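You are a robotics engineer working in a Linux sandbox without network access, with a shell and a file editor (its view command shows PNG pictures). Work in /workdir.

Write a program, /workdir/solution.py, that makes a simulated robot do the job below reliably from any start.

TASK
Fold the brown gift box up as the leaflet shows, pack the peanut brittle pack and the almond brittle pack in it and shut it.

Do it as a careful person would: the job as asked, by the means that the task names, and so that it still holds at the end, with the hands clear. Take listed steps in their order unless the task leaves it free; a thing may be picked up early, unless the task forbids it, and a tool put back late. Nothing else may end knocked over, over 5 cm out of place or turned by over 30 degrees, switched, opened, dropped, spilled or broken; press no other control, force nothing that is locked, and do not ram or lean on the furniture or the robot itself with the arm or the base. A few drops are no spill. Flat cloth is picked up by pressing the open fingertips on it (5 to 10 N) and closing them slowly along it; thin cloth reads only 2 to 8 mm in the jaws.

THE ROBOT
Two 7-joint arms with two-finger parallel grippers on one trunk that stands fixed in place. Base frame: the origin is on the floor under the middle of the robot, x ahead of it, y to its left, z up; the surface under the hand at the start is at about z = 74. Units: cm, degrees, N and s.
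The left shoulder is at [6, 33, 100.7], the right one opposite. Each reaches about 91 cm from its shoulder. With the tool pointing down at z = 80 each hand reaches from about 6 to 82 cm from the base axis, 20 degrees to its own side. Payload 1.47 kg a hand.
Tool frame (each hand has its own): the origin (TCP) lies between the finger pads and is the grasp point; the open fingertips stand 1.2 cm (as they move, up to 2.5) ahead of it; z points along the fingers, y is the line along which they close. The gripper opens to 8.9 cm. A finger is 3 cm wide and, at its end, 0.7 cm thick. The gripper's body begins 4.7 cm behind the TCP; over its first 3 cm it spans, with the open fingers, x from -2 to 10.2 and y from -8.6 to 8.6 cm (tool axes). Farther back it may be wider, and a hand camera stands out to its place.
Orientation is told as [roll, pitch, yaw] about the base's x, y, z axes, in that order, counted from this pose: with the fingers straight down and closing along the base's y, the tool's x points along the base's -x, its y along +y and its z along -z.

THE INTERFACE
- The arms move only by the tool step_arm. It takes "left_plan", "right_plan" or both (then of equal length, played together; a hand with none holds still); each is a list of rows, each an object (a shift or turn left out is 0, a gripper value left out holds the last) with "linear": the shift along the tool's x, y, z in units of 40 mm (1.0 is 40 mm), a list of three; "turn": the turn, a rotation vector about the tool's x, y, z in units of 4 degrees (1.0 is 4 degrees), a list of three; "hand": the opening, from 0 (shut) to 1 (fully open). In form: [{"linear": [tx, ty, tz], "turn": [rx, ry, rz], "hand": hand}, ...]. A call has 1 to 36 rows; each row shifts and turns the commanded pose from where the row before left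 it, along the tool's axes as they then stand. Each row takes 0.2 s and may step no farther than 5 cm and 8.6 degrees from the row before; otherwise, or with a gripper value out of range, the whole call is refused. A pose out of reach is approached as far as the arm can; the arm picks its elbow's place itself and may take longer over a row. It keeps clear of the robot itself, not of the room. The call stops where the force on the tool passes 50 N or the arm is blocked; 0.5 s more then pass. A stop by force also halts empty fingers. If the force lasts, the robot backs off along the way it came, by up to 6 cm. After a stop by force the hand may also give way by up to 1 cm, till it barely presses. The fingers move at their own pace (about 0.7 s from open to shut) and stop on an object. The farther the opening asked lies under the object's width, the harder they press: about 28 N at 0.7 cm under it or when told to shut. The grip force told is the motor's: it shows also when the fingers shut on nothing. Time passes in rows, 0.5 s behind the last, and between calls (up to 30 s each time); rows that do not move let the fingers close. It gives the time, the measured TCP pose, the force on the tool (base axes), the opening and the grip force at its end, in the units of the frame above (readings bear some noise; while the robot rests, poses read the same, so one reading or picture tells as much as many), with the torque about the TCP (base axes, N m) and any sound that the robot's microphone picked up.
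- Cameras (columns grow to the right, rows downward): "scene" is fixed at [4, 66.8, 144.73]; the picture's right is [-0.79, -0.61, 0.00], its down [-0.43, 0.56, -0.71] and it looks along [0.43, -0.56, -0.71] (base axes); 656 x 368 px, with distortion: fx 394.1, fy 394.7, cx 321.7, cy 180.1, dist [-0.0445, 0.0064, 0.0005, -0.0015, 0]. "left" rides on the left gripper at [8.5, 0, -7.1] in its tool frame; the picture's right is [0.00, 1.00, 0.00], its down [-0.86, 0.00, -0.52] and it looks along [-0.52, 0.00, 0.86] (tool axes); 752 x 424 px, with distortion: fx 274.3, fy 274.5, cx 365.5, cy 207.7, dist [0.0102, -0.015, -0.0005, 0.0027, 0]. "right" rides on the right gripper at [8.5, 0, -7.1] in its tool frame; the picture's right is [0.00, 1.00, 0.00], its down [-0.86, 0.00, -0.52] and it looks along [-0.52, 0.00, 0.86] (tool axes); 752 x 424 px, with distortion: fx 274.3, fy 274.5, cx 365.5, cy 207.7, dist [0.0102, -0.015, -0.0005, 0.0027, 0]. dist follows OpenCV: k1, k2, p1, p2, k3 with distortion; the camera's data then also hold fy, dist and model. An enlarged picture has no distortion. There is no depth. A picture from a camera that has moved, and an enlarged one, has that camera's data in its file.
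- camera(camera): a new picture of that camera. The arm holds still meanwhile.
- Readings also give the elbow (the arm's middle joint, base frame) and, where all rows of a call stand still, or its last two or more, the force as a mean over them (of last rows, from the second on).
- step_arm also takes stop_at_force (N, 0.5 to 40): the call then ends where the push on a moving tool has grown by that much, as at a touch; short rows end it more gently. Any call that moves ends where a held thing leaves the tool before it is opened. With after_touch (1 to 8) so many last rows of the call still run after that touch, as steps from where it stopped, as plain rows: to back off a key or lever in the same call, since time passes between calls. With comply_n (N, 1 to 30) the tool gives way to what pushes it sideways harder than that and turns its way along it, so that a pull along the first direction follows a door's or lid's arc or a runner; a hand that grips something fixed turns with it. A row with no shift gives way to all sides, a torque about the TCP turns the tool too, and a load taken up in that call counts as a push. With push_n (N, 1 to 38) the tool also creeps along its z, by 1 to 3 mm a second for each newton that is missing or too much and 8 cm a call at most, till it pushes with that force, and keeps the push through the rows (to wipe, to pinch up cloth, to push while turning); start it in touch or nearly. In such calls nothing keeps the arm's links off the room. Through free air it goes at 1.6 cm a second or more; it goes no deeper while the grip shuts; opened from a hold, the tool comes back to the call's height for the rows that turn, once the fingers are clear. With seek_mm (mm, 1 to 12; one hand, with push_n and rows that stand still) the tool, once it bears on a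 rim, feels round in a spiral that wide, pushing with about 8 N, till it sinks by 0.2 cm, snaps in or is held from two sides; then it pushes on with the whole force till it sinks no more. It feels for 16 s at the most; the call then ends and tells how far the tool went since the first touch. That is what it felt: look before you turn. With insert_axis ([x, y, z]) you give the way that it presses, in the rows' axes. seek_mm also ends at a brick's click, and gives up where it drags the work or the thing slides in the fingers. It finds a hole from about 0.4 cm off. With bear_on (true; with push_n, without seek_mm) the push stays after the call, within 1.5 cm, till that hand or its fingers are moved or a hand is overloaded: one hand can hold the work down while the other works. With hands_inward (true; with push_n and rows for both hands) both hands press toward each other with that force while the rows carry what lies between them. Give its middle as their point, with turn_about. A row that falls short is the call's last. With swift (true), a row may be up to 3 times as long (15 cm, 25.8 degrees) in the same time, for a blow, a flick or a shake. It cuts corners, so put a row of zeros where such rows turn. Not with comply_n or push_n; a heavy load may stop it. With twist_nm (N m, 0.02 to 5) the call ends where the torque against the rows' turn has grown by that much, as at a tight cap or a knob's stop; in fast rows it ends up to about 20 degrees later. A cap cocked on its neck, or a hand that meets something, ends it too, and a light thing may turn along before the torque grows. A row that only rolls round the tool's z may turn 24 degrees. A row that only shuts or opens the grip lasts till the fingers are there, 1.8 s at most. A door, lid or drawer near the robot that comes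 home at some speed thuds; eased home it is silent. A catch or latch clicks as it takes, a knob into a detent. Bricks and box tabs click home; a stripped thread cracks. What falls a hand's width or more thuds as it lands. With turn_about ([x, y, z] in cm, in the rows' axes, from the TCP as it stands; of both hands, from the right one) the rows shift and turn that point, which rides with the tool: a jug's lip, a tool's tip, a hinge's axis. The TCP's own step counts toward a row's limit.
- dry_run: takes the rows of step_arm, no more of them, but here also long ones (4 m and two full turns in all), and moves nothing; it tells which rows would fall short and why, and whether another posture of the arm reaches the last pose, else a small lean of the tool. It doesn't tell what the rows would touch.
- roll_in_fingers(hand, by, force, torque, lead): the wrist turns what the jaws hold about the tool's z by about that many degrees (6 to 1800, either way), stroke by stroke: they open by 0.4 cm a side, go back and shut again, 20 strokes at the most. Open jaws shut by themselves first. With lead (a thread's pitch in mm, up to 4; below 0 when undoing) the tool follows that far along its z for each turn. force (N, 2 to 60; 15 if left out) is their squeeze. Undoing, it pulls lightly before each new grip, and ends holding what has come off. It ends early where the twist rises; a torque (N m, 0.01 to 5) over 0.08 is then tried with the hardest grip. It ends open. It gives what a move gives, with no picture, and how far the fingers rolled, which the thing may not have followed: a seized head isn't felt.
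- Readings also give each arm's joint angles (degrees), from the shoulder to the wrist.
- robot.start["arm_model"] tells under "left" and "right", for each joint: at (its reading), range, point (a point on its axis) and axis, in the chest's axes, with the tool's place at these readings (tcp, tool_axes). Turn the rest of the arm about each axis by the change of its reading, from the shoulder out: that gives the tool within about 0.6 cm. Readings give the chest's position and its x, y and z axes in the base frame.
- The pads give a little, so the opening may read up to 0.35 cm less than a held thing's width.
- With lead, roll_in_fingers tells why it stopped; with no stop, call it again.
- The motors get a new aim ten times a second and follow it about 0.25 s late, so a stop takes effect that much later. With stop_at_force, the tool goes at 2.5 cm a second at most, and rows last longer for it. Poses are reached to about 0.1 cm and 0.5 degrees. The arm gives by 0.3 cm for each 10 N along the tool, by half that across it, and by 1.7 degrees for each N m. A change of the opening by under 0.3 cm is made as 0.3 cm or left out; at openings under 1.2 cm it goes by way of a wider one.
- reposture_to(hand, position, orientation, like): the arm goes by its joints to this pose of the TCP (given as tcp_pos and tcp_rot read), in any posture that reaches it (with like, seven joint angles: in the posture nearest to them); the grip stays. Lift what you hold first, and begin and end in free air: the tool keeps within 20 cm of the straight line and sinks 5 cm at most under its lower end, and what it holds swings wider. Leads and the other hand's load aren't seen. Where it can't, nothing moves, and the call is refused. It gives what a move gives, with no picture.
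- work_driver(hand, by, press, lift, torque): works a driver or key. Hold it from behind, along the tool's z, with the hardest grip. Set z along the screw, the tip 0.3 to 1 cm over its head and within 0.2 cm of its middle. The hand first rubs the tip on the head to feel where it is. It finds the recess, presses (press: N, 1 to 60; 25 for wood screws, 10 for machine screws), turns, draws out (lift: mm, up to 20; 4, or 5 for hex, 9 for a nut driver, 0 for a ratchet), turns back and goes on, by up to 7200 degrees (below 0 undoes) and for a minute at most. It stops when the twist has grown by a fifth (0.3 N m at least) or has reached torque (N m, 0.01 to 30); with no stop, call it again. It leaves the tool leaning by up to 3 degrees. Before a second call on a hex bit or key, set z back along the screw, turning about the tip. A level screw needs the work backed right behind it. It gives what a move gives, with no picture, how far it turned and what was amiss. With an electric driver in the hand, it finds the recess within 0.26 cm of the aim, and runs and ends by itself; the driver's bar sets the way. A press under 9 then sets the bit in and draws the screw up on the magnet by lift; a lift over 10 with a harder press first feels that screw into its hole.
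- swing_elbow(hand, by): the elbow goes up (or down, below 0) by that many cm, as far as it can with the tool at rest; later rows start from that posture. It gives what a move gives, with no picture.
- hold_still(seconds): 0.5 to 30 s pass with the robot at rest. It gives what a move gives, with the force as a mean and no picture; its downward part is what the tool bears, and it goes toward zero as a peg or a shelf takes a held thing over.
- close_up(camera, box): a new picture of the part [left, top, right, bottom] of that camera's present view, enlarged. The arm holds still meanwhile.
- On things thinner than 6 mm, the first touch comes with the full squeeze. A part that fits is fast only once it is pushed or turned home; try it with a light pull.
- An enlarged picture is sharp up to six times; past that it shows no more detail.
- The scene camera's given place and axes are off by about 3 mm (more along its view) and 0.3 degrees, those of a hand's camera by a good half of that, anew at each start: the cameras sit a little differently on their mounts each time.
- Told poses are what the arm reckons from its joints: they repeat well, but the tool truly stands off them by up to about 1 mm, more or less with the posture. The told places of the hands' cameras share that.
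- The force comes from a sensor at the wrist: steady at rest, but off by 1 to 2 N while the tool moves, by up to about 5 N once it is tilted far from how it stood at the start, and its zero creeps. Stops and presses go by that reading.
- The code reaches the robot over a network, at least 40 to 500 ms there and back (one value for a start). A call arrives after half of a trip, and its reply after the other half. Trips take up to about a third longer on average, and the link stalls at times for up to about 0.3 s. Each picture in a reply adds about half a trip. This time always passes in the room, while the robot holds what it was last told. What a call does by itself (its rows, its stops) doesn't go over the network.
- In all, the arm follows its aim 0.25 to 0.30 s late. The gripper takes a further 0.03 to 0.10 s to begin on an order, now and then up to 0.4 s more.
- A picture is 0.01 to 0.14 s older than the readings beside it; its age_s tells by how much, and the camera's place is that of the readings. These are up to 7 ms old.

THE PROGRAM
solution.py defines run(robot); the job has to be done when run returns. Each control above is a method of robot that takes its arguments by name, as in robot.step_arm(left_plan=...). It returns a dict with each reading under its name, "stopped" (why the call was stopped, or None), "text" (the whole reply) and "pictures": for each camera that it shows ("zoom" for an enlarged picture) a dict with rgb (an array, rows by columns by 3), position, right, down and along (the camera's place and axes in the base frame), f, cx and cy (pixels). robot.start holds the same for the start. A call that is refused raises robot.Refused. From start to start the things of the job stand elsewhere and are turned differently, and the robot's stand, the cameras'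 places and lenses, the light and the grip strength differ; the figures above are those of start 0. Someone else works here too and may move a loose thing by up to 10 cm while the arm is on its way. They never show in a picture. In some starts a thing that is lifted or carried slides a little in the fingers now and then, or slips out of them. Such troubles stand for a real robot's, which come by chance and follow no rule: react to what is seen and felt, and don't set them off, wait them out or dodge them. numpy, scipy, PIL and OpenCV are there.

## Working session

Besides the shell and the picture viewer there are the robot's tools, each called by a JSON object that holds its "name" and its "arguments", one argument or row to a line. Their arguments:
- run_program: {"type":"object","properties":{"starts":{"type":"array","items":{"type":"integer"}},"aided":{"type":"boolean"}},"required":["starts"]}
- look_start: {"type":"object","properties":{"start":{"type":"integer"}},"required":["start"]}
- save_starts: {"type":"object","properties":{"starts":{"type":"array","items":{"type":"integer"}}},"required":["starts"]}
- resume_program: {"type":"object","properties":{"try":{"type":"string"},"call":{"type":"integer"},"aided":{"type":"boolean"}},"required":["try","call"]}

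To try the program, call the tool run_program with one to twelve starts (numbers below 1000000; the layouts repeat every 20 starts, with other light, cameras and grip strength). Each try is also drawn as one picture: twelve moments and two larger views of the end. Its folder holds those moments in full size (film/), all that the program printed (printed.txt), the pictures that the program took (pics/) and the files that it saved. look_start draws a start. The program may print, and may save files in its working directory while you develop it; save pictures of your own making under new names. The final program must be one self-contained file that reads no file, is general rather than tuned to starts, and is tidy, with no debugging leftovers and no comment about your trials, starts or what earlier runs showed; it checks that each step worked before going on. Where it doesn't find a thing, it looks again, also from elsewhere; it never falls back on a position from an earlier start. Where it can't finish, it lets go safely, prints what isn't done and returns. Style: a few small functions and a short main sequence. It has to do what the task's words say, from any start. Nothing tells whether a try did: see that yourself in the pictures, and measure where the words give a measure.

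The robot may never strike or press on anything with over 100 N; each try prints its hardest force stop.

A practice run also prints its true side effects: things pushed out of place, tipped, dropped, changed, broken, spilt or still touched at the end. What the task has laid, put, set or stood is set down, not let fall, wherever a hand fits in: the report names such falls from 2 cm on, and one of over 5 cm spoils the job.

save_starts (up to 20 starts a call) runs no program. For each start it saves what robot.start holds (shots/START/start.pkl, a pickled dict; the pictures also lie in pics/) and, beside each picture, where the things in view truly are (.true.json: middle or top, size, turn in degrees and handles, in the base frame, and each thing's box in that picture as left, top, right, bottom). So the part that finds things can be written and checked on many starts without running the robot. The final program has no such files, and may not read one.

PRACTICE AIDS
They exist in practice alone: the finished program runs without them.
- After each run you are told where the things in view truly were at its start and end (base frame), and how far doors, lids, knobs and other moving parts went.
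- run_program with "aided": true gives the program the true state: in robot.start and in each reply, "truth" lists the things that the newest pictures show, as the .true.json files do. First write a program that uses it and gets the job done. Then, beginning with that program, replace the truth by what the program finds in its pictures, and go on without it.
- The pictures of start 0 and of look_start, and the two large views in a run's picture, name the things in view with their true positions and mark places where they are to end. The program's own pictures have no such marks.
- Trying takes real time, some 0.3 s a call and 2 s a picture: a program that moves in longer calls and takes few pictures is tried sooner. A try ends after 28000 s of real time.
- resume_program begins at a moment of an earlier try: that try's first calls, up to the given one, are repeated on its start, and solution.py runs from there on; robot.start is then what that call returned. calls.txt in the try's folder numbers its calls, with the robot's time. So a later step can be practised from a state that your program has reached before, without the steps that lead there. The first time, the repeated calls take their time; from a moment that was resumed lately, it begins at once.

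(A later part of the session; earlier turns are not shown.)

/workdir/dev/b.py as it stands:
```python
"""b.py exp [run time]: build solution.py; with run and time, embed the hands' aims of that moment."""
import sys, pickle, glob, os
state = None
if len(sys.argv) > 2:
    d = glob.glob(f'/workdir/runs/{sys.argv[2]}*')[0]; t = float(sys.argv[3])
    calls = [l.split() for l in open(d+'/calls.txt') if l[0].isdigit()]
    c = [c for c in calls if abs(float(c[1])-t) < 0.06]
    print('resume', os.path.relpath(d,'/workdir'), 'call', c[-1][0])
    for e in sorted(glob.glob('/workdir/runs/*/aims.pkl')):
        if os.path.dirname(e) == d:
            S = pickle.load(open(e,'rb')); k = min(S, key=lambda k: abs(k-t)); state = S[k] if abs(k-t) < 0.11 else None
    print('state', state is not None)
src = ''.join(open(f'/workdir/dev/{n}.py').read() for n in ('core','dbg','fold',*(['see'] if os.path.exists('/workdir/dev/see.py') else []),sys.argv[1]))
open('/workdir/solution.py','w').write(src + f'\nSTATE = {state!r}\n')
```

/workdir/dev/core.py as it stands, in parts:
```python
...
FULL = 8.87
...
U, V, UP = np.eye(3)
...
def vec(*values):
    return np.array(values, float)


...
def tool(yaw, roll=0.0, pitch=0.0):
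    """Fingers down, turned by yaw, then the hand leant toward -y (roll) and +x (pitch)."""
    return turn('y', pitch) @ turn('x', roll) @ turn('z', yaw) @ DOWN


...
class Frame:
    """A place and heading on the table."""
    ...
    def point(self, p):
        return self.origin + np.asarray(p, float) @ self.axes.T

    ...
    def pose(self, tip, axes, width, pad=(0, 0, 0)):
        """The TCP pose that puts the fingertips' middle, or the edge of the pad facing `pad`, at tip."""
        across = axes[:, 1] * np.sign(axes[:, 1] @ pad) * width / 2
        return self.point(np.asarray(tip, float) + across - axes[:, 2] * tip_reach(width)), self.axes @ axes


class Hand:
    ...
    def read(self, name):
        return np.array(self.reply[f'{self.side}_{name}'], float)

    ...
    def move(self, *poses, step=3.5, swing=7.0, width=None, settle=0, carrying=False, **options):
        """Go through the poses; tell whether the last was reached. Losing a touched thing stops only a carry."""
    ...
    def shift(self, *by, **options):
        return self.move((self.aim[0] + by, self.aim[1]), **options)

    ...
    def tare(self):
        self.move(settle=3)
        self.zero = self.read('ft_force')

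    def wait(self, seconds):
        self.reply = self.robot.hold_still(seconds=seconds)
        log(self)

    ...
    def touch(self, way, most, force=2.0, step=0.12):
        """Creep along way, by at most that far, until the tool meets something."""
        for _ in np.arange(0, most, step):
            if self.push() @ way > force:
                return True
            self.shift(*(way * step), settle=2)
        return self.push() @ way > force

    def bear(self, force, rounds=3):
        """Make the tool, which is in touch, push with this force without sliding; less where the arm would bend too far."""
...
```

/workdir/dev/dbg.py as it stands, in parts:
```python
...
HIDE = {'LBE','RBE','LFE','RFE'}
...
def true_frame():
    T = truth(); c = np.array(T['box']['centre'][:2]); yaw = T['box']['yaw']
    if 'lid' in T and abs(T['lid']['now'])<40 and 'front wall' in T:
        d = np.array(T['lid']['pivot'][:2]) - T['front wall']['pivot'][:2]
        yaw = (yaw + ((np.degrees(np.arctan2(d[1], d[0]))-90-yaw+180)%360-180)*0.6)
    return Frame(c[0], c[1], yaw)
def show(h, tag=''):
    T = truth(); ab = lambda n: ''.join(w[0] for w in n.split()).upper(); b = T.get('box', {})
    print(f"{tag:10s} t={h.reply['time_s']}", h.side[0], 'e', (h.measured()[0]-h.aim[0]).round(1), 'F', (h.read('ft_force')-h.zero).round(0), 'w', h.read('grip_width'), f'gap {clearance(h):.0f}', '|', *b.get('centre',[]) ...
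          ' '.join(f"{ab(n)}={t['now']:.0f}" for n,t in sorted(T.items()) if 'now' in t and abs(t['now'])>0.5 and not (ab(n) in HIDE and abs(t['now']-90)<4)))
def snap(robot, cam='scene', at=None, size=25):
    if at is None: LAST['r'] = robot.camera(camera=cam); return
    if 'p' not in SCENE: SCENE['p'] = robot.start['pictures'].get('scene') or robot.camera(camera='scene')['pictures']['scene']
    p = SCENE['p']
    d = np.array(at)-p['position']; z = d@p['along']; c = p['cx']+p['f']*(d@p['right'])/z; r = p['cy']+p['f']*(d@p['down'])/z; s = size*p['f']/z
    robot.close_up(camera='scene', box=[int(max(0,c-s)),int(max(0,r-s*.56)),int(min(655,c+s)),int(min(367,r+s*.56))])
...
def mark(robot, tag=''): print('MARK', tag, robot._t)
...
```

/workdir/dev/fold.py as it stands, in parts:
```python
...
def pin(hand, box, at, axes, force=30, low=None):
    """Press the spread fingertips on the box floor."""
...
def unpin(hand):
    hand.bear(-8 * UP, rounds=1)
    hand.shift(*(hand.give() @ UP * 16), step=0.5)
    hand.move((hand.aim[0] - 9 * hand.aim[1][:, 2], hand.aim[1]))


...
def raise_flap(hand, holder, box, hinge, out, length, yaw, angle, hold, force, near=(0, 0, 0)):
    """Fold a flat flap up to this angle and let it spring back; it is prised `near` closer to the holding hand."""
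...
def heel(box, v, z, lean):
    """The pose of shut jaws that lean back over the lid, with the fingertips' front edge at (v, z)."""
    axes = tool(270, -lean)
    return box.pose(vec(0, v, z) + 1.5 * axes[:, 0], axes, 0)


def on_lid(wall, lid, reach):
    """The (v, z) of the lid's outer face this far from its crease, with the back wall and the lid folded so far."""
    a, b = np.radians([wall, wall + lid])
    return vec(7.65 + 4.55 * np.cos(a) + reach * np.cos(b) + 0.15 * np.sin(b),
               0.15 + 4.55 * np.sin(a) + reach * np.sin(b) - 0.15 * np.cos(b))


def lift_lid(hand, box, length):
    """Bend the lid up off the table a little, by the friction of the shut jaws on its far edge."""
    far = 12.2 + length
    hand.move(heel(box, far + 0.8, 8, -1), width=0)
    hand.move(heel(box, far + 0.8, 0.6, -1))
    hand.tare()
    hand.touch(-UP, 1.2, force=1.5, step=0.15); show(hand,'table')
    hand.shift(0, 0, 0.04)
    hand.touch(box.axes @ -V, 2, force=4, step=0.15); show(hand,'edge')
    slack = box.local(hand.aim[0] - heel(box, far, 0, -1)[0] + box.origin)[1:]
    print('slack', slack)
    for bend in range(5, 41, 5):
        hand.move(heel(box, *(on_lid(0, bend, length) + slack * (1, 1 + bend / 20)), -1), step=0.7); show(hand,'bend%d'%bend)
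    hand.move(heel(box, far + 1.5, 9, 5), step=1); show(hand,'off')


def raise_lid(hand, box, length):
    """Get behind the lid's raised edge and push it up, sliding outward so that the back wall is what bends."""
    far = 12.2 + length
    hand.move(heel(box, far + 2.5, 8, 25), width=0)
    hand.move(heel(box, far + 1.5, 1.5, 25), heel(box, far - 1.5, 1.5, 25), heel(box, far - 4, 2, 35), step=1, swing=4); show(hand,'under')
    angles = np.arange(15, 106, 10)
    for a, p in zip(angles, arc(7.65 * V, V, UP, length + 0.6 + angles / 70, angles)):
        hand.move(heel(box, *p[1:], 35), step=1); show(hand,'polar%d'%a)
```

{"name": "resume_program", "arguments": {
  "try": "runs/057_start4",
  "call": 347,
  "aided": true
}}

```text
start 4: the program ran to its end; ended at 570 s after 23 calls; force stops 0; side effects: gift box lid is still touched; picture: runs/058_start4/film.png
truly, at the start (base frame, cm): brown gift box middle [48.0, 19.1, 74.1], turned 3.0 degrees; peanut brittle pack middle [43.7, -24.6, 75.7], turned 22.0 degrees; brown gift box inside top [48.0, 19.2, 74.3], turned 3.0 degrees; almond brittle pack middle [52.4, -21.2, 75.7], turned 22.0 degrees; brittle board middle [48.1, -22.9, 74.4], turned 22.0 degrees; brown gift box left side middle [37.1, 18.5, 74.1], turned to 0.0 degrees (shut 90.0, open 0.0); brown gift box front wall middle [48.5, 9.2, 74.1], turned to -0.0 degrees (shut 90.0, open 0.0); brown gift box left front ear middle [37.6, 8.4, 74.1], turned to -0.0 degrees (shut 90.0, open 0.0); brown gift box wall top middle [48.6, 6.6, 74.1], turned to -0.0 degrees (shut 90.0, open 0.0); brown gift box back wall middle [47.5, 29.0, 74.1], turned to -0.0 degrees (shut 90.0, open 0.0); brown gift box left back ear middle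 [36.6, 28.4, 74.1], turned to 0.0 degrees (shut 90.0, open 0.0); brown gift box inner wall middle [48.8, 4.0, 74.1], turned to 0.0 degrees (shut 90.0, open 0.0); brown gift box right side middle [58.9, 19.6, 74.1], turned to 0.0 degrees (shut 90.0, open 0.0); brown gift box right front ear middle [59.4, 9.5, 74.1], turned to -0.0 degrees (shut 90.0, open 0.0); brown gift box right back ear middle [58.4, 29.5, 74.1], turned to 0.0 degrees (shut 90.0, open 0.0); brown gift box lid middle [47.0, 38.4, 74.1], turned to 0.0 degrees (shut 90.0, open 0.0)
truly, at the end (base frame, cm): brown gift box middle [45.8, 12.5, 74.1], turned 0.0 degrees; peanut brittle pack middle [43.7, -24.6, 75.7], turned 22.0 degrees; brown gift box inside top [45.8, 12.6, 74.3], turned 0.0 degrees; almond brittle pack middle [52.4, -21.2, 75.7], turned 22.0 degrees; brown gift box lid flap middle [45.8, 7.0, 82.3], turned to 101.5 degrees (shut 90.0, open 0.0); brown gift box lid middle [45.8, 13.9, 81.4], turned to 72.9 degrees (shut 90.0, open 0.0); brown gift box wall top middle [45.8, 5.1, 78.6], turned to 91.9 degrees (shut 90.0, open 0.0); brown gift box inner wall middle [45.8, 5.5, 76.4], turned to 87.2 degrees (shut 90.0, open 0.0); brown gift box front wall middle [45.8, 4.8, 76.4], turned to 89.4 degrees (shut 90.0, open 0.0); brown gift box left lid wing middle [37.9, 13.0, 79.9], turned to 100.3 degrees (shut 90.0, open 0.0); brown gift box right lid wing middle [53.7, 13.0, 79.9], turned to 99.7 degrees (shut 90.0, open 0.0); brown gift box back wall middle [45.8, 20.3, 76.4], turned to 84.5 degrees (shut 90.0, open 0.0); brown gift box left back ear middle [39.7, 19.8, 76.4], turned to 89.2 degrees (shut 90.0, open 0.0); brown gift box right side middle [54.5, 12.4, 76.4], turned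 to 89.5 degrees (shut 90.0, open 0.0); brown gift box left side middle [37.1, 12.5, 76.4], turned to 89.5 degrees (shut 90.0, open 0.0); brittle board middle [48.1, -22.9, 74.4], turned 22.0 degrees
truly, parts that move: brown gift box left side turns from 90 (shut) to 0 (open) degrees: 0 at the start, 0 to 89.5 on the way, 89.5 at the end; brown gift box front wall turns from 90 (shut) to 0 (open) degrees: -0 at the start, -0 to 90.5 on the way, 89.4 at the end; brown gift box left front ear turns from 90 (shut) to 0 (open) degrees: -0 at the start, -0 to -0 on the way, -0 at the end; brown gift box wall top turns from 90 (shut) to 0 (open) degrees: -0 at the start, -0 to 91.9 on the way, 91.9 at the end; brown gift box back wall turns from 90 (shut) to 0 (open) degrees: -0 at the start, -0.2 to 90.6 on the way, 84.5 at the end; brown gift box left back ear turns from 90 (shut) to 0 (open) degrees: 0 at the start, 0 to 90.1 on the way, 89.2 at the end; brown gift box inner wall turns from 90 (shut) to 0 (open) degrees: 0 at the start, 0 to 87.2 on the way, 87.2 at the end; brown gift box right side turns from 90 (shut) to 0 (open) degrees: 0 at the start, 0 to 89.5 on the way, 89.5 at the end
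   !! 539.1 right stopped in row 4 (right hand): the held thing left the tool; the comma []
up         t=540.2 r e [-0.  0.  0.] F [-0.  0. -0.] w 5.97 gap 7 | 45.8 12.4 74.1 0.0  BW=90 LLW=100 L=89 LF=102 RLW=100
over       t=543.6 r e [-0.  0.  0.] F [0. 0. 0.] w 5.97 gap 4 | 45.8 12.4 74.1 0.0  BW=90 LLW=100 L=89 LF=102 RLW=100
press      t=544.8 r e [-0.  0. -0.] F [0. 0. 0.] w 5.97 gap 4 | 45.8 12.4 74.1 0.0  BW=90 LLW=100 L=89 LF=102 RLW=100
press      t=546.0 r e [0. 0. 0.] F [0. 0. 0.] w 5.97 gap 4 | 45.8 12.4 74.1 0.0  BW=90 LLW=100 L=89 LF=102 RLW=100
press      t=547.2 r e [0. 0. 0.] F [0. 0. 1.] w 5.97 gap 4 | 45.8 12.4 74.2 0.0  BW=90 LLW=100 L=90 LF=102 RLW=100
press      t=548.4 r e [-0.   0.   0.1] F [0. 0. 1.] w 5.97 gap 4 | 45.8 12.4 74.1 0.0  BW=90 LLW=100 L=90 LF=102 RLW=100
press      t=549.5 r e [-0.  0. -0.] F [0. 0. 0.] w 5.97 gap 4 | 45.8 12.4 74.2 0.0  BW=90 LLW=100 L=91 LF=102 RLW=100
press      t=550.7 r e [-0.   0.1  0. ] F [0. 0. 0.] w 5.97 gap 4 | 45.8 12.4 74.2 0.0  BW=90 LLW=100 L=92 LF=102 RLW=100
press      t=551.9 r e [-0.  0. -0.] F [0. 0. 1.] w 5.97 gap 4 | 45.8 12.4 74.2 0.0  BW=90 LLW=100 L=93 LF=102 RLW=100
L off      t=553.5 l e [ 0. -0.  0.] F [ 0.  0. -0.] w 0.0 gap 5 | 45.8 12.4 74.2 0.0  BW=90 LLW=100 L=93 LF=102 RLW=100
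held       t=557.1 r e [-0.  0. -0.] F [0. 0. 1.] w 5.97 gap 5 | 45.8 12.4 74.2 0.0  BW=90 LLW=100 L=93 LF=102 RLW=100
rise       t=558.2 r e [-0.  0.  0.] F [0. 0. 1.] w 5.97 gap 5 | 45.8 12.4 74.2 0.0  BW=90 LLW=100 L=91 LF=102 RLW=100
rise       t=559.4 r e [-0.  0. -0.] F [0. 0. 0.] w 5.97 gap 5 | 45.8 12.4 74.2 0.0  BW=90 LLW=100 L=90 LF=102 RLW=100
rise       t=560.6 r e [-0.  0.  0.] F [0. 0. 0.] w 5.97 gap 5 | 45.8 12.4 74.2 0.0  BW=89 LLW=100 L=89 LF=102 RLW=100
rise       t=561.8 r e [-0.  0.  0.] F [0. 0. 1.] w 5.97 gap 5 | 45.8 12.4 74.2 0.0  BW=88 LLW=100 L=88 LF=102 RLW=100
off        t=564.0 r e [-0. -0. -0.] F [ 0. -0.  0.] w 5.97 gap 5 | 45.8 12.5 74.1 0.0  BW=85 LLW=100 L=73 LF=102 RLW=100
rest       t=569.5 r e [-0. -0. -0.] F [0. 0. 0.] w 5.97 gap 5 | 45.8 12.5 74.1 0.0  BW=84 LLW=100 L=73 LF=102 RLW=100
MARK  569.5
```

```bash
cd /workdir; grep -ho "LBE=[0-9-]*" runs/0[2-4]*/printed.txt | sort | uniq -c | sort -k1nr | head -12; grep -l "LBE" runs/0*/printed.txt | tr '\n' ' '; cat > dev/e2.py <<'E'
def test(robot, L, R):
    HIDE.update({'LS','RS','FW','WT','IW'})
    box = Frame(45.8,12.4,0)
    for i in range(9):
        R.shift(0,0,-0.2, settle=2); show(R,'press')
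    R.wait(20); show(R,'held')
    for i in range(8):
        R.shift(0,0,0.5, settle=2); show(R,'rise')
    R.shift(0,0,8, step=0.5); show(R,'off')
    R.wait(5); show(R,'rest')
    snap(robot, at=box.point((0,0,5)), size=22)
    mark(robot)
E
python3 dev/b.py e2 058 557.1
```

```text
    250 LBE=89
    128 LBE=90
     18 LBE=5
      9 LBE=6
      3 LBE=157
      2 LBE=-2
      2 LBE=-7
      2 LBE=156
      1 LBE=-1
      1 LBE=-11
      1 LBE=-16
      1 LBE=-20
runs/023_start4/printed.txt runs/024_start4/printed.txt runs/025_start4/printed.txt runs/026_start4/printed.txt runs/027_start4/printed.txt runs/028_start4/printed.txt runs/029_start4/printed.txt runs/030_start4/printed.txt runs/031_start4/printed.txt runs/032_start4/printed.txt runs/033_start4/printed.txt runs/034_start4/printed.txt runs/035_start4/printed.txt runs/036_start4/printed.txt runs/037_start4/printed.txt runs/038_start4/printed.txt runs/039_start4/printed.txt runs/040_start4/printed.txt runs/041_start4/printed.txt runs/042_start4/printed.txt runs/043_start4/printed.txt runs/044_start4/printed.txt runs/045_start4/printed.txt runs/052_start4/printed.txt runs/053_start4/printed.txt runs/054_start4/printed.txt resume runs/058_start4 call 362
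state True
```

{"name": "resume_program", "arguments": {
  "try": "runs/058_start4",
  "call": 362,
  "aided": true
}}

```text
start 4: the program ran to its end; ended at 608 s after 23 calls; force stops 0; side effects: gift box lid is still touched; picture: runs/059_start4/film.png
truly, at the start (base frame, cm): brown gift box middle [48.0, 19.1, 74.1], turned 3.0 degrees; peanut brittle pack middle [43.7, -24.6, 75.7], turned 22.0 degrees; brown gift box inside top [48.0, 19.2, 74.3], turned 3.0 degrees; almond brittle pack middle [52.4, -21.2, 75.7], turned 22.0 degrees; brittle board middle [48.1, -22.9, 74.4], turned 22.0 degrees; brown gift box left side middle [37.1, 18.5, 74.1], turned to 0.0 degrees (shut 90.0, open 0.0); brown gift box front wall middle [48.5, 9.2, 74.1], turned to -0.0 degrees (shut 90.0, open 0.0); brown gift box left front ear middle [37.6, 8.4, 74.1], turned to -0.0 degrees (shut 90.0, open 0.0); brown gift box wall top middle [48.6, 6.6, 74.1], turned to -0.0 degrees (shut 90.0, open 0.0); brown gift box back wall middle [47.5, 29.0, 74.1], turned to -0.0 degrees (shut 90.0, open 0.0); brown gift box left back ear middle [36.6, 28.4, 74.1], turned to 0.0 degrees (shut 90.0, open 0.0); brown gift box inner wall middle [48.8, 4.0, 74.1], turned to 0.0 degrees (shut 90.0, open 0.0); brown gift box right side middle [58.9, 19.6, 74.1], turned to 0.0 degrees (shut 90.0, open 0.0); brown gift box right front ear middle [59.4, 9.5, 74.1], turned to -0.0 degrees (shut 90.0, open 0.0); brown gift box right back ear middle [58.4, 29.5, 74.1], turned to 0.0 degrees (shut 90.0, open 0.0); brown gift box lid middle [47.0, 38.4, 74.1], turned to 0.0 degrees (shut 90.0, open 0.0)
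truly, at the end (base frame, cm): brown gift box middle [45.9, 12.5, 74.1], turned 0.0 degrees; peanut brittle pack middle [43.7, -24.6, 75.7], turned 22.0 degrees; brown gift box inside top [45.9, 12.6, 74.3], turned 0.0 degrees; almond brittle pack middle [52.4, -21.2, 75.7], turned 22.0 degrees; brown gift box lid middle [45.9, 15.2, 82.9], turned to 62.3 degrees (shut 90.0, open 0.0); brown gift box lid flap middle [45.8, 8.7, 85.6], turned to 101.5 degrees (shut 90.0, open 0.0); brown gift box left lid wing middle [38.0, 14.0, 81.8], turned to 100.3 degrees (shut 90.0, open 0.0); brown gift box right lid wing middle [53.8, 13.9, 81.8], turned to 99.7 degrees (shut 90.0, open 0.0); brown gift box back wall middle [45.9, 20.5, 76.4], turned to 80.3 degrees (shut 90.0, open 0.0); brown gift box wall top middle [45.8, 5.1, 78.6], turned to 91.9 degrees (shut 90.0, open 0.0); brown gift box left back ear middle [39.8, 19.9, 76.4], turned to 88.9 degrees (shut 90.0, open 0.0); brown gift box left side middle [37.2, 12.5, 76.4], turned to 89.7 degrees (shut 90.0, open 0.0); brown gift box right side middle [54.5, 12.4, 76.4], turned to 89.7 degrees (shut 90.0, open 0.0); brown gift box inner wall middle [45.8, 5.5, 76.4], turned to 87.2 degrees (shut 90.0, open 0.0); brown gift box front wall middle [45.8, 4.8, 76.4], turned to 89.4 degrees (shut 90.0, open 0.0); brittle board middle [48.1, -22.9, 74.4], turned 22.0 degrees
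truly, parts that move: brown gift box left side turns from 90 (shut) to 0 (open) degrees: 0 at the start, 0 to 89.7 on the way, 89.7 at the end; brown gift box front wall turns from 90 (shut) to 0 (open) degrees: -0 at the start, -0 to 89.5 on the way, 89.4 at the end; brown gift box left front ear turns from 90 (shut) to 0 (open) degrees: -0 at the start, -0 to -0 on the way, -0 at the end; brown gift box wall top turns from 90 (shut) to 0 (open) degrees: -0 at the start, -0 to 91.9 on the way, 91.9 at the end; brown gift box back wall turns from 90 (shut) to 0 (open) degrees: -0 at the start, -0 to 90.6 on the way, 80.3 at the end; brown gift box left back ear turns from 90 (shut) to 0 (open) degrees: 0 at the start, 0 to 88.9 on the way, 88.9 at the end; brown gift box inner wall turns from 90 (shut) to 0 (open) degrees: 0 at the start, 0 to 87.2 on the way, 87.2 at the end; brown gift box right side turns from 90 (shut) to 0 (open) degrees: 0 at the start, 0 to 89.7 on the way, 89.7 at the end
  0.  0.2] F [-1. -0.  4.] w 5.99 gap 5 | 45.8 12.4 74.1 0.0  BW=90 LLW=100 L=93 LF=102 RLW=100
press      t=559.4 r e [0.  0.  0.3] F [-1. -1.  6.] w 5.99 gap 5 | 45.8 12.4 74.1 0.0  BW=90 LLW=100 L=93 LF=102 RLW=100
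press      t=560.6 r e [0.  0.1 0.5] F [-2. -2.  9.] w 6.08 gap 5 | 45.8 12.4 74.1 0.0  BW=90 LLW=100 L=93 LF=102 RLW=100
press      t=561.8 r e [0.1 0.1 0.7] F [-3. -2. 12.] w 6.13 gap 5 | 45.8 12.4 74.1 0.0  BW=90 LLW=100 L=93 LF=102 RLW=100
press      t=563.0 r e [0.1 0.1 0.9] F [-4. -3. 15.] w 6.16 gap 5 | 45.8 12.4 74.1 0.0  BW=90 LLW=100 L=93 LF=102 RLW=100
press      t=564.2 r e [0.1 0.1 1. ] F [-4. -4. 17.] w 6.21 gap 5 | 45.8 12.4 74.1 0.0  BW=90 LLW=100 L=93 LF=103 RLW=100
press      t=565.4 r e [0.1 0.1 1.2] F [-5. -5. 20.] w 6.24 gap 5 | 45.8 12.4 74.1 0.0  BW=90 LLW=100 L=93 LF=103 RLW=100
press      t=566.5 r e [0.1 0.1 1.4] F [-6. -6. 23.] w 6.32 gap 5 | 45.8 12.4 74.1 0.0  BW=90 LLW=100 L=93 LF=104 RLW=100
press      t=567.7 r e [0.1 0.1 1.6] F [-6. -5. 25.] w 6.32 gap 5 | 45.8 12.4 74.1 0.0  BW=90 LLW=100 L=93 LF=105 RLW=100
held       t=588.3 r e [0.2 0.3 1.5] F [-5. -3. 23.] w 6.29 gap 5 | 45.9 12.5 74.1 0.0  BW=89 LLW=105 L=95 LF=109 RLW=104
rise       t=589.5 r e [0.1 0.3 1. ] F [-3. -2. 16.] w 6.16 gap 5 | 45.9 12.5 74.1 0.0  BW=89 LLW=105 L=95 LF=109 RLW=105
rise       t=590.6 r e [0.1 0.2 0.6] F [-1.  0.  8.] w 6.05 gap 5 | 45.9 12.5 74.1 0.0  BW=89 LLW=105 L=95 LF=109 RLW=105
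   !! 591.7 right stopped in row 3 (right hand): the held thing left the tool; the comma []
rise       t=592.7 r e [0.  0.  0.1] F [0. 1. 3.] w 5.99 gap 5 | 45.9 12.4 74.1 0.0  BW=89 LLW=104 L=95 LF=108 RLW=104
rise       t=593.9 r e [ 0. -0. -0.] F [0. 0. 0.] w 5.97 gap 5 | 45.9 12.4 74.1 0.0  BW=88 LLW=100 L=94 LF=102 RLW=100
rise       t=595.1 r e [0. 0. 0.] F [0. 0. 0.] w 5.97 gap 5 | 45.9 12.4 74.2 0.0  BW=88 LLW=100 L=92 LF=102 RLW=100
rise       t=596.3 r e [-0.  0. -0.] F [1. 0. 0.] w 5.97 gap 5 | 45.9 12.5 74.2 0.0  BW=87 LLW=100 L=91 LF=102 RLW=100
rise       t=597.5 r e [-0.  0. -0.] F [0. 0. 1.] w 5.97 gap 5 | 45.9 12.5 74.1 0.0  BW=87 LLW=100 L=89 LF=102 RLW=100
rise       t=598.6 r e [-0.  0.  0.] F [-0.  0.  0.] w 5.97 gap 5 | 45.9 12.5 74.1 0.0  BW=87 LLW=100 L=87 LF=102 RLW=100
off        t=602.4 r e [ 0.  -0.  -0.1] F [0. 0. 0.] w 5.97 gap 5 | 45.9 12.5 74.1 0.0  BW=80 LLW=100 L=62 LF=102 RLW=100
rest       t=608.0 r e [ 0.  -0.  -0.1] F [0. 0. 0.] w 5.97 gap 5 | 45.9 12.5 74.1 0.0  BW=80 LLW=100 L=62 LF=102 RLW=100
MARK  608.0
```

```bash
cd /workdir; for r in 024 026 028 030; do echo == $r; grep -h "LBE\|RBE\|LFE\|RFE" runs/${r}_start4/printed.txt | sed -E 's/ +/ /g; s/e \[.*\|//' | cut -c1-120 | head -22; done
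```

```text
== 024
held t=64.9 l err [ 0.24 -0.02 0.41] F [2.4 0.6 4.3] w 4.48 | box [47.9, 19.1, 74.1] 4.0 0 RBE=-1 RFE=-1 RS=135
back t=67.2 l err [0.01 0.01 0.13] F [-0.2 0. -0.4] w 4.43 | box [47.9, 19.1, 74.1] 4.0 0 RBE=-1 RFE=-1 RS=79
brace t=72.6 r err [1.6 0.56 3.07] F [ 5. -0.6 35.2] w 6.51 | box [47.9, 19.1, 74.1] 4.0 0 RBE=-1 RFE=-1 RS=79
table t=81.0 l err [ 0.14 -0.04 0.12] F [0.7 0.7 2.1] w 8.88 | box [47.9, 19.1, 74.1] 4.0 0 RBE=-1 RFE=-1 RS=79
edge t=83.4 l err [-0.18 -0.06 0.08] F [-3.9 -2.2 2.5] w 8.88 | box [47.9, 19.1, 74.1] 4.0 0 RBE=-1 RFE=-1 RS=79
bear t=86.1 l err [-0.84 0.05 -0.33] F [-13.2 -0.3 1.2] w 8.91 | box [47.9, 19.1, 74.1] 4.0 0 RBE=-1 RFE=-1 RS=79
flick t=88.5 l err [-0.7 0.07 -0.27] F [-12.1 0.2 2. ] w 8.91 | box [47.9, 19.1, 74.1] 3.0 0 LS=32 RBE=-1 RFE=-1 RS=79
off t=89.5 l err [0.11 0.03 0.05] F [ 0.2 0.3 -0.1] w 8.88 | box [47.9, 19.1, 74.1] 3.0 0 LS=10 RBE=-1 RFE=-1 RS=79
under t=93.8 l err [-0.05 0.03 0.04] F [-4.3 -0.6 1. ] w 4.48 | box [48.0, 19.1, 74.1] 3.0 0 LS=70 RBE=-1 RFE=-1 RS=79
over t=95.4 l err [-0.16 0.02 0.32] F [-8. 1.5 9.1] w 4.56 | box [48.0, 19.1, 74.1] 3.0 0 LBE=-7 LFE=-7 LS=139 RBE=-1 RF
held t=102.0 l err [-0.1 0.02 0.25] F [-6.4 1.2 6.9] w 4.51 | box [48.0, 19.1, 74.1] 3.0 0 LBE=-16 LFE=-16 LS=142 RBE=-1
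back t=104.4 l err [-0.01 -0.06 0.03] F [-0.4 0.3 -0.3] w 4.35 | box [48.0, 19.1, 74.1] 3.0 0 LBE=-2 LFE=-3 LS=83 RBE=-1
round t=114.0 l err [0.18 0.14 0.13] F [-2.4 3.5 2.6] w 5.43 | box [48.5, 18.7, 74.3] 1.0 1 BW=-5 FW=1 LBE=13 LFE=-3 LS=
squeeze t=115.6 l err [0.27 0.03 0.21] F [-0.1 2.5 3.4] w 3.05 | box [48.5, 18.7, 74.1] 1.0 0 FW=1 LBE=6 LFE=-3 LS=95 RB
held t=119.1 l err [0.26 0.02 0.2 ] F [-0.2 2.1 3.4] w 3.05 | box [48.5, 18.7, 74.1] 1.0 0 FW=1 LBE=6 LFE=-3 LS=95 RBE=-
rest t=121.3 l err [ 0.06 -0.05 0. ] F [0. 0.2 0. ] w 5.21 | box [48.5, 18.7, 74.1] 1.0 0 FW=1 LBE=6 LFE=-3 LS=83 RBE=-1
round t=126.8 l err [ 0.13 -0.08 0.13] F [-0.1 0.9 0.3] w 5.21 | box [48.5, 18.7, 74.1] 1.0 0 FW=1 LBE=6 LFE=-3 LS=83 RB
squeeze t=130.4 l err [-0.03 0.1 0.04] F [ 1.3 1.2 -0.3] w 1.65 | box [48.0, 18.7, 74.1] 2.0 0 FW=1 LBE=6 LFE=-3 LS=83 R
held t=133.9 l err [-0.04 0.07 0.05] F [ 1.4 1.4 -0.1] w 1.65 | box [48.0, 18.7, 74.1] 2.0 0 FW=1 LBE=6 LFE=-3 LS=83 RBE
rest t=136.2 l err [-0.06 0.14 0.05] F [-0.2 0.1 -0.3] w 5.24 | box [48.0, 18.7, 74.1] 2.0 0 FW=1 LBE=6 LFE=-3 LS=83 RBE
unpin t=141.6 r err [ 0.5 -0.1 1.11] F [ 0.1 0.6 -0.4] w 5.97 | box [48.0, 18.7, 74.2] 2.0 0 FW=1 LBE=6 LFE=-3 LS=83 RBE
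pin t=151.8 l err [0.27 0.12 0.7 ] F [ 1. -0.3 13.9] w 6.16 | box [48.1, 18.7, 74.1] 2.0 0 FW=1 LBE=6 LFE=-3 LS=83 RBE=9
== 026
start t=185.2 l err [0. 0. 0.] F [ 0.1 -0.5 19.9] w 6.21 gap 13 | box [47.9, 19.2, 74.1] 3.0 0 LBE=89 LFE=89 LS=77 RBE=9
brace t=188.5 l err [0.48 0.21 0.79] F [-0.6 3.3 35. ] w 6.4 gap 12 | box [47.9, 19.2, 74.1] 3.0 0 LBE=89 LFE=89 LS=77 R
table t=197.6 r err [-0.11 0.09 0.19] F [ 0.5 -0.2 3.1] w 8.88 gap 8 | box [47.9, 19.2, 74.1] 3.0 0 LBE=89 LFE=89 LS=77 
edge t=201.2 r err [-0.02 -0.29 0.16] F [-1.1 -4.5 4. ] w 8.88 gap 8 | box [47.9, 19.2, 74.1] 3.0 0 LBE=89 LFE=89 LS=77 
bear t=202.4 r err [ 0.06 -0.57 -0.06] F [ 0.3 -7.2 1.8] w 8.88 gap 8 | box [47.9, 19.2, 74.1] 3.0 0 LBE=89 LFE=89 LS=77
flick2 t=203.4 r err [ 0.03 -0.61 -0.18] F [ 0.7 -6.6 0. ] w 8.88 gap 8 | box [47.9, 19.2, 74.1] 3.0 0 FW=1 LBE=89 LFE=8
flick4 t=204.4 r err [ 0.01 -0.59 -0.16] F [ 1. -6.9 -0.1] w 8.88 gap 8 | box [47.9, 19.2, 74.1] 3.0 0 FW=2 IW=1 LBE=89 
flick7 t=205.3 r err [ 0.05 -0.6 -0.21] F [ 1.3 -6.7 0.1] w 8.88 gap 8 | box [47.9, 19.2, 74.1] 3.0 0 FW=4 IW=3 LBE=89 L
flick10 t=206.3 r err [ 0.03 -0.57 -0.21] F [ 1.3 -7. 0.5] w 8.88 gap 7 | box [47.9, 19.2, 74.1] 3.0 0 FW=5 IW=4 LBE=89 
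flick14 t=207.3 r err [ 0.06 -0.54 -0.16] F [ 1.1 -6.5 0.5] w 8.88 gap 7 | box [47.9, 19.2, 74.1] 3.0 0 FW=7 IW=6 LBE=89
flick18 t=208.3 r err [ 0.07 -0.49 -0.07] F [ 1.7 -5.7 0.3] w 8.88 gap 7 | box [47.9, 19.2, 74.1] 3.0 0 FW=10 IW=7 LBE=8
flick23 t=209.3 r err [ 0.07 -0.46 -0.12] F [ 1.5 -5.4 0.6] w 8.88 gap 7 | box [47.9, 19.2, 74.1] 3.0 0 FW=12 IW=9 LBE=8
flick28 t=210.3 r err [-0.16 -0.01 0.01] F [0. 0. 0.] w 8.88 gap 6 | box [47.9, 19.2, 74.1] 3.0 0 LBE=89 LFE=89 LS=77 RB
flick34 t=211.2 r err [-0.15 -0.04 0.1 ] F [-0.1 -0.1 -0.3] w 8.88 gap 6 | box [47.9, 19.2, 74.1] 3.0 0 LBE=89 LFE=89 LS
off t=212.3 r err [-0.08 -0.05 0.04] F [-0.1 0.2 -0.2] w 8.88 gap 9 | box [47.9, 19.2, 74.1] 3.0 0 LBE=89 LFE=89 LS=77 R
brace t=188.5 l err [0.48 0.21 0.79] F [-0.6 3.3 35. ] w 6.4 gap 12 | box [47.9, 19.2, 74.1] 3.0 0 LBE=89 LFE=89 LS=77 R
table t=221.3 r err [-0.13 0.05 0.21] F [0. 0.5 2.8] w 8.88 gap 8 | box [47.9, 19.2, 74.1] 3.0 0 LBE=89 LFE=89 LS=77 RBE
edge t=224.9 r err [-0.11 -0.28 0.16] F [-1. -5.1 3.9] w 8.88 gap 8 | box [47.9, 19.2, 74.1] 3.0 0 LBE=89 LFE=89 LS=77 R
bear t=226.3 r err [ 0.06 -0.77 -0.13] F [ 0.9 -10.1 0.8] w 8.91 gap 8 | box [47.9, 19.2, 74.1] 3.0 0 LBE=89 LFE=89 LS=7
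flick2 t=227.3 r err [ 0.03 -0.78 -0.24] F [ -0.5 -10.6 0.3] w 8.91 gap 8 | box [47.9, 19.2, 74.1] 3.0 0 FW=1 IW=1 LBE=8
flick4 t=228.3 r err [ 0.05 -0.78 -0.2 ] F [ -0.2 -10.3 0.3] w 8.91 gap 8 | box [47.9, 19.2, 74.1] 3.0 0 FW=2 IW=2 LBE=8
flick7 t=229.2 r err [ 0.04 -0.74 -0.12] F [ 1.1 -9.5 0.9] w 8.91 gap 7 | box [47.9, 19.2, 74.1] 3.0 0 FW=3 IW=4 LBE=89 
== 028
start t=185.2 l err [0. 0. 0.] F [ 0.1 -0.5 19.9] w 6.21 gap 13 | box [47.9, 19.2, 74.1] 3.0 0 LBE=89 LFE=89 LS=77 RBE=9
pin t=198.6 l err [0.65 0.01 1.39] F [ 0.8 -0.9 28.3] w 6.29 gap 15 | box [47.9, 19.2, 74.1] 3.0 0 LBE=89 LFE=89 LS=77 R
brace t=200.0 l err [0.79 0.47 1.56] F [-2.5 5.9 33.9] w 6.4 gap 15 | box [47.9, 19.2, 74.1] 3.0 0 LBE=89 LFE=89 LS=77 R
table t=208.2 r err [-0.04 0.03 0.12] F [ 0.3 -0.1 1.7] w 8.88 gap 9 | box [47.9, 19.1, 74.1] 3.0 0 LBE=89 LFE=89 LS=77 
edge t=211.7 r err [-0. -0.31 0.06] F [-1.1 -5.3 3.6] w 8.88 gap 9 | box [47.9, 19.1, 74.1] 3.0 0 LBE=89 LFE=89 LS=77 RB
bear t=213.3 r err [ 0.28 -1.11 -0.3 ] F [ 1. -13.5 0.3] w 8.91 gap 9 | box [47.9, 19.1, 74.1] 3.0 0 LBE=89 LFE=89 LS=77
flick t=215.7 r err [ 0.46 -0.88 0.21] F [ 1.7 -13.2 6.8] w 8.91 gap 8 | box [47.9, 19.1, 74.1] 3.0 0 IW=26 LBE=89 LFE=8
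off t=216.8 r err [-0.07 0.06 0.08] F [ 0. -0.2 -0.2] w 8.88 gap 10 | box [47.9, 19.1, 74.1] 3.0 0 FW=1 IW=8 LBE=89 LFE=
low t=218.8 r err [-0.05 0.02 0.07] F [-0.1 -0.3 -0.1] w 4.43 gap 14 | box [47.9, 19.1, 74.1] 3.0 0 FW=1 IW=8 LBE=89 LFE
9.1,0.4 t=219.5 r err [-0.03 -0.22 0.02] F [-0.4 -4.2 0. ] w 4.51 gap 13 | box [47.9, 19.1, 74.1] 3.0 0 IW=8 LBE=89 LFE=
8.2,1.2 t=220.5 r err [ 0.04 -0.26 0.05] F [-0.1 -3.9 0.3] w 4.51 gap 13 | box [47.9, 19.1, 74.1] 3.0 0 FW=4 IW=16 LBE=8
7.1,1.8 t=221.5 r err [-0. -0.05 0.06] F [-1.1 -3.3 -0.5] w 4.48 gap 12 | box [47.9, 19.1, 74.1] 3.0 0 FW=11 IW=18 LBE=8
5.9,2.2 t=222.6 r err [-0.09 -0.02 0. ] F [-0.4 -3.5 -0.8] w 4.48 gap 12 | box [47.9, 19.1, 74.1] 3.0 0 FW=16 IW=20 LBE=
5.5,3.1 t=223.6 r err [-0.03 -0.01 0.03] F [-1.3 -1.8 -1.4] w 4.48 gap 11 | box [47.9, 19.1, 74.1] 3.0 0 FW=24 IW=18 LBE
4.8,4.0 t=224.6 r err [-0.02 -0.06 0.05] F [-1.3 -2.5 -1.3] w 4.48 gap 11 | box [47.9, 19.1, 74.1] 3.0 0 FW=35 IW=14 LBE
3.6,5.2 t=225.6 r err [-0.03 -0.09 -0. ] F [ 0. -2.6 -1.2] w 4.48 gap 10 | box [47.9, 19.1, 74.1] 3.0 0 FW=50 IW=13 LBE=
2.2,5.9 t=226.6 r err [-0.04 -0.07 0.03] F [-0.7 -3.3 0.5] w 4.48 gap 9 | box [47.9, 19.1, 74.1] 3.0 0 FW=66 IW=13 LBE=8
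0.5,6.3 t=227.5 r err [-0.02 -0.07 0.01] F [-0.7 -2.8 0.1] w 4.48 gap 7 | box [47.9, 19.1, 74.1] 3.0 0 FW=81 IW=13 LBE=8
-1.1,6.2 t=228.6 r err [-0. -0.19 0.03] F [ 0.5 -4.2 -0.5] w 4.48 gap 6 | box [47.9, 19.1, 74.1] 3.0 0 FW=94 IW=13 LBE=8
back t=233.3 r err [-0.03 0.07 0.1 ] F [-0.2 -0.4 -0.3] w 4.43 gap 11 | box [47.9, 19.1, 74.1] 3.0 0 FW=50 IW=10 LBE=89 
up t=234.2 r err [-0.08 0.07 0.01] F [ 0.5 -0.1 -0.8] w 4.43 gap 13 | box [47.9, 19.1, 74.1] 3.0 0 FW=50 IW=10 LBE=89 LF
== 030
start t=234.2 l err [0. 0. 0.] F [-2. 5.5 33.7] w 6.4 gap 13 | box [47.9, 19.1, 74.1] 3.0 0 FW=50 IW=10 LBE=89 LFE=89 LS
pin t=235.4 l err [-0.03 -0.33 -0.08] F [ 0.7 0.6 30.1] w 6.32 gap 13 | box [47.9, 19.1, 74.1] 3.0 0 FW=50 IW=10 LBE=89 
lead t=237.7 r err [ 0.06 0.11 -0.06] F [-0.3 -0.1 -0.7] w 4.43 gap 17 | box [47.9, 19.1, 74.1] 3.0 0 FW=50 IW=10 LBE=89
5.0,5.7 t=239.1 r err [0.06 0.02 0.05] F [-0.1 -0.4 -0.9] w 4.43 gap 14 | box [47.9, 19.1, 74.1] 3.0 0 FW=58 IW=10 LBE=8
2.5,7.0 t=240.3 r err [0.02 0.05 0.05] F [-0.3 -0.9 -0.9] w 4.4 gap 12 | box [47.9, 19.1, 74.1] 3.0 0 FW=77 IW=10 LBE=89
-0.5,7.6 t=241.7 r err [0.05 0.02 0.08] F [ 0.1 -1.9 -0.8] w 4.4 gap 10 | box [47.9, 19.1, 74.1] 3.0 0 FW=92 IW=14 LBE=8
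-2.0,7.2 t=242.7 r err [ 0.07 -0. 0.06] F [ 0.1 -2.5 0.6] w 4.43 gap 9 | box [47.9, 19.1, 74.1] 3.0 0 FW=95 IW=20 LBE=89
-2.8,6.3 t=243.7 r err [0.04 0.17 0.44] F [-0.3 -0.8 4.5] w 4.51 gap 8 | box [47.9, 19.1, 74.1] 3.0 0 FW=96 IW=24 LBE=89
-3.2,5.3 t=244.7 r err [0.06 0.3 0.57] F [-0.5 -0.2 5. ] w 4.59 gap 7 | box [47.9, 19.1, 74.1] 3.0 0 FW=96 IW=25 LBE=89 
-3.2,4.3 t=245.4 r err [0.08 0.36 0.69] F [-0.5 1. 6.8] w 4.67 gap 6 | box [47.9, 19.1, 74.1] 3.0 0 FW=95 IW=25 LBE=89 L
-3.0,3.4 t=246.8 r err [0.07 0.35 0.63] F [-0.3 0.9 5.7] w 4.67 gap 6 | box [47.9, 19.1, 74.1] 3.0 0 FW=94 IW=21 LBE=89 
-2.8,2.5 t=247.6 r err [0.09 0.28 0.58] F [0.2 0.5 5.6] w 4.75 gap 6 | box [47.9, 19.1, 74.1] 3.0 0 FW=93 IW=20 LBE=89 L
w3.5 t=249.4 r err [ 0.12 -0.1 0.56] F [-1.3 -5. 8. ] w 4.0 gap 5 | box [47.9, 19.1, 74.1] 3.0 0 FW=96 IW=22 LBE=89 LFE=
w2.5 t=250.6 r err [ 0.12 -0.05 0.53] F [-1.1 -4.8 7.6] w 3.48 gap 5 | box [47.9, 19.1, 74.1] 3.0 0 FW=92 IW=28 LBE=89 L
w1.8 t=251.7 r err [0.1 0.17 0.53] F [-0.1 -1.6 6.3] w 3.27 gap 6 | box [47.9, 19.1, 74.1] 3.0 0 FW=91 IW=27 LBE=89 LFE=
w1.4 t=252.9 r err [0.12 0.29 0.54] F [-0.1 0.6 5.6] w 3.27 gap 6 | box [47.9, 19.1, 74.1] 3.0 0 FW=90 IW=27 LBE=89 LFE=
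w1.1 t=255.5 r err [0.1 0.35 0.55] F [-0.6 2. 8.7] w 3.27 gap 6 | box [48.0, 19.1, 74.1] 3.0 0 FW=89 IW=27 LBE=89 LFE=10
w0.8 t=256.7 r err [0.09 0.4 0.57] F [-1. 1.7 9.3] w 3.27 gap 6 | box [48.0, 19.1, 74.1] 3.0 0 FW=88 IW=27 LBE=89 LFE=10
open t=261.9 r err [0.1 0.34 0.83] F [-0.5 -1.4 3.9] w 4.35 gap 6 | box [48.0, 19.1, 74.1] 3.0 0 FW=94 IW=18 LBE=89 LFE=
up t=263.1 r err [-0.01 -0.06 -0.19] F [-0.4 0.2 -0.9] w 4.08 gap 9 | box [48.0, 19.1, 74.1] 3.0 0 FW=55 IW=13 LBE=89 LF
```

```bash
cd /workdir; grep MARK runs/049_start4/printed.txt; python3 - <<'E'
s=open('dev/fold.py').read()
s=s.replace("angles = np.arange(15, 106, 10)","angles = np.arange(18, 119, 20)")
s=s.replace("""hand.move(heel(box, *p[1:], 35), step=1); show(hand,'polar%d'%a)
""","""hand.move(heel(box, *p[1:], 35), step=1); show(hand,'polar%d'%a)
    hand.wait(3); show(hand,'held')
    hand.move(heel(box, 8, 18, 35), heel(box, 18, 17, 35), heel(box, 27, 14, 35), step=1.5); show(hand,'away')
""")
s=s.replace("for bend in range(5, 41, 5):","for bend in range(10, 41, 10):")
s+='''

def shut_lid(hand, guide, box):
    """One hand folds the lid down while the other, from holding the front wall, steers the tuck in behind it."""
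    def push(*keys):
        hand.move(*[heel(box, *on_lid(wall, lid, reach), lean) for wall, lid, reach, lean in keys], step=0.6, swing=3); show(hand,str(keys[-1]))
    upright = lambda v, z: box.pose((0, v - 1.5, z), tool(90), 6)
    hand.move(heel(box, 26, 5.5, 45), heel(box, 15, 5.5, 45), step=1.5); show(hand,'low')
    push((55, 20, 3.3, 42), (75, 25, 3.6, 32), (88, 28, 3.8, 25))
    push((91, 38, 4, 20), (91, 48, 4.3, 20), (91, 58, 4.6, 20))
    push((91, 69, 5, 15))
    snap(hand.robot, at=box.point((0,0,5)), size=22)
    guide.bear(-5 * UP, rounds=1)
    guide.move(box.pose((0, -10, 5.5), tool(90, 25), 6), upright(-10, 6.8), step=0.8, swing=4); show(guide,'stand')
    guide.tare()
    for v, z in [(-9,6.7),(-8.2,6.3),(-7.4,5.7),(-6.45,5.1)]:
        guide.move(upright(v, z), step=0.5); show(guide,'in')
    guide.touch(-UP, 0.8); guide.bear(-8 * UP, rounds=1); show(guide,'hold')
    push((91, 75, 5.1, 10))
    push((91, 80, 5.2, 6))
    snap(hand.robot, at=box.point((0,0,5)), size=22)
    guide.move(upright(-6.6, 5.1), upright(-8, 5.3), step=0.5); show(guide,'back')
    push((91, 86, 5.3, 3))
    push((91, 92, 5.3, 0))
'''
open('dev/fold.py','w').write(s)
E
cat > dev/e2.py <<'E'
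def test(robot, L, R):
    HIDE.update({'LS','RS','FW','WT','IW'})
    box = Frame(45.8,12.2,0)
    L.move(box.pose((-4,30,11), tool(270), FULL), box.pose((0,30,11), tool(180), FULL))
    raise_flap(L, R, box, vec(0,26.4,0), V, 3.7, 180, 105, 0.5, 16)
    L.move(box.pose((0,32,11), tool(180), FULL))
    L.move(heel(box, 30, 10, 10), width=0)
    unpin(R); show(R,'unpin')
    R.move(box.pose((0,8,14), tool(90,25), 6), box.pose((0,-8.3,13), tool(90,25), 6))
    box = true_frame()
    pin(R, box, (0,-8.5), tool(90,25), 20, 4.4); show(R,'rim')
    mark(robot)
    lift_lid(L, box, 14.35)
    raise_lid(L, box, 14.35)
    mark(robot)
    box = true_frame()
    shut_lid(L, R, box)
    mark(robot)
    L.shift(0,0,12, step=0.6); show(L,'L off')
    L.wait(10); show(L,'rest')
    snap(robot, at=box.point((0,0,5)), size=22)
E
```

```text
MARK  405.8
MARK  440.0
```

```bash
cd /workdir; python3 dev/b.py e2 049 405.8
```

```text
resume runs/049_start4 call 250
state True
```

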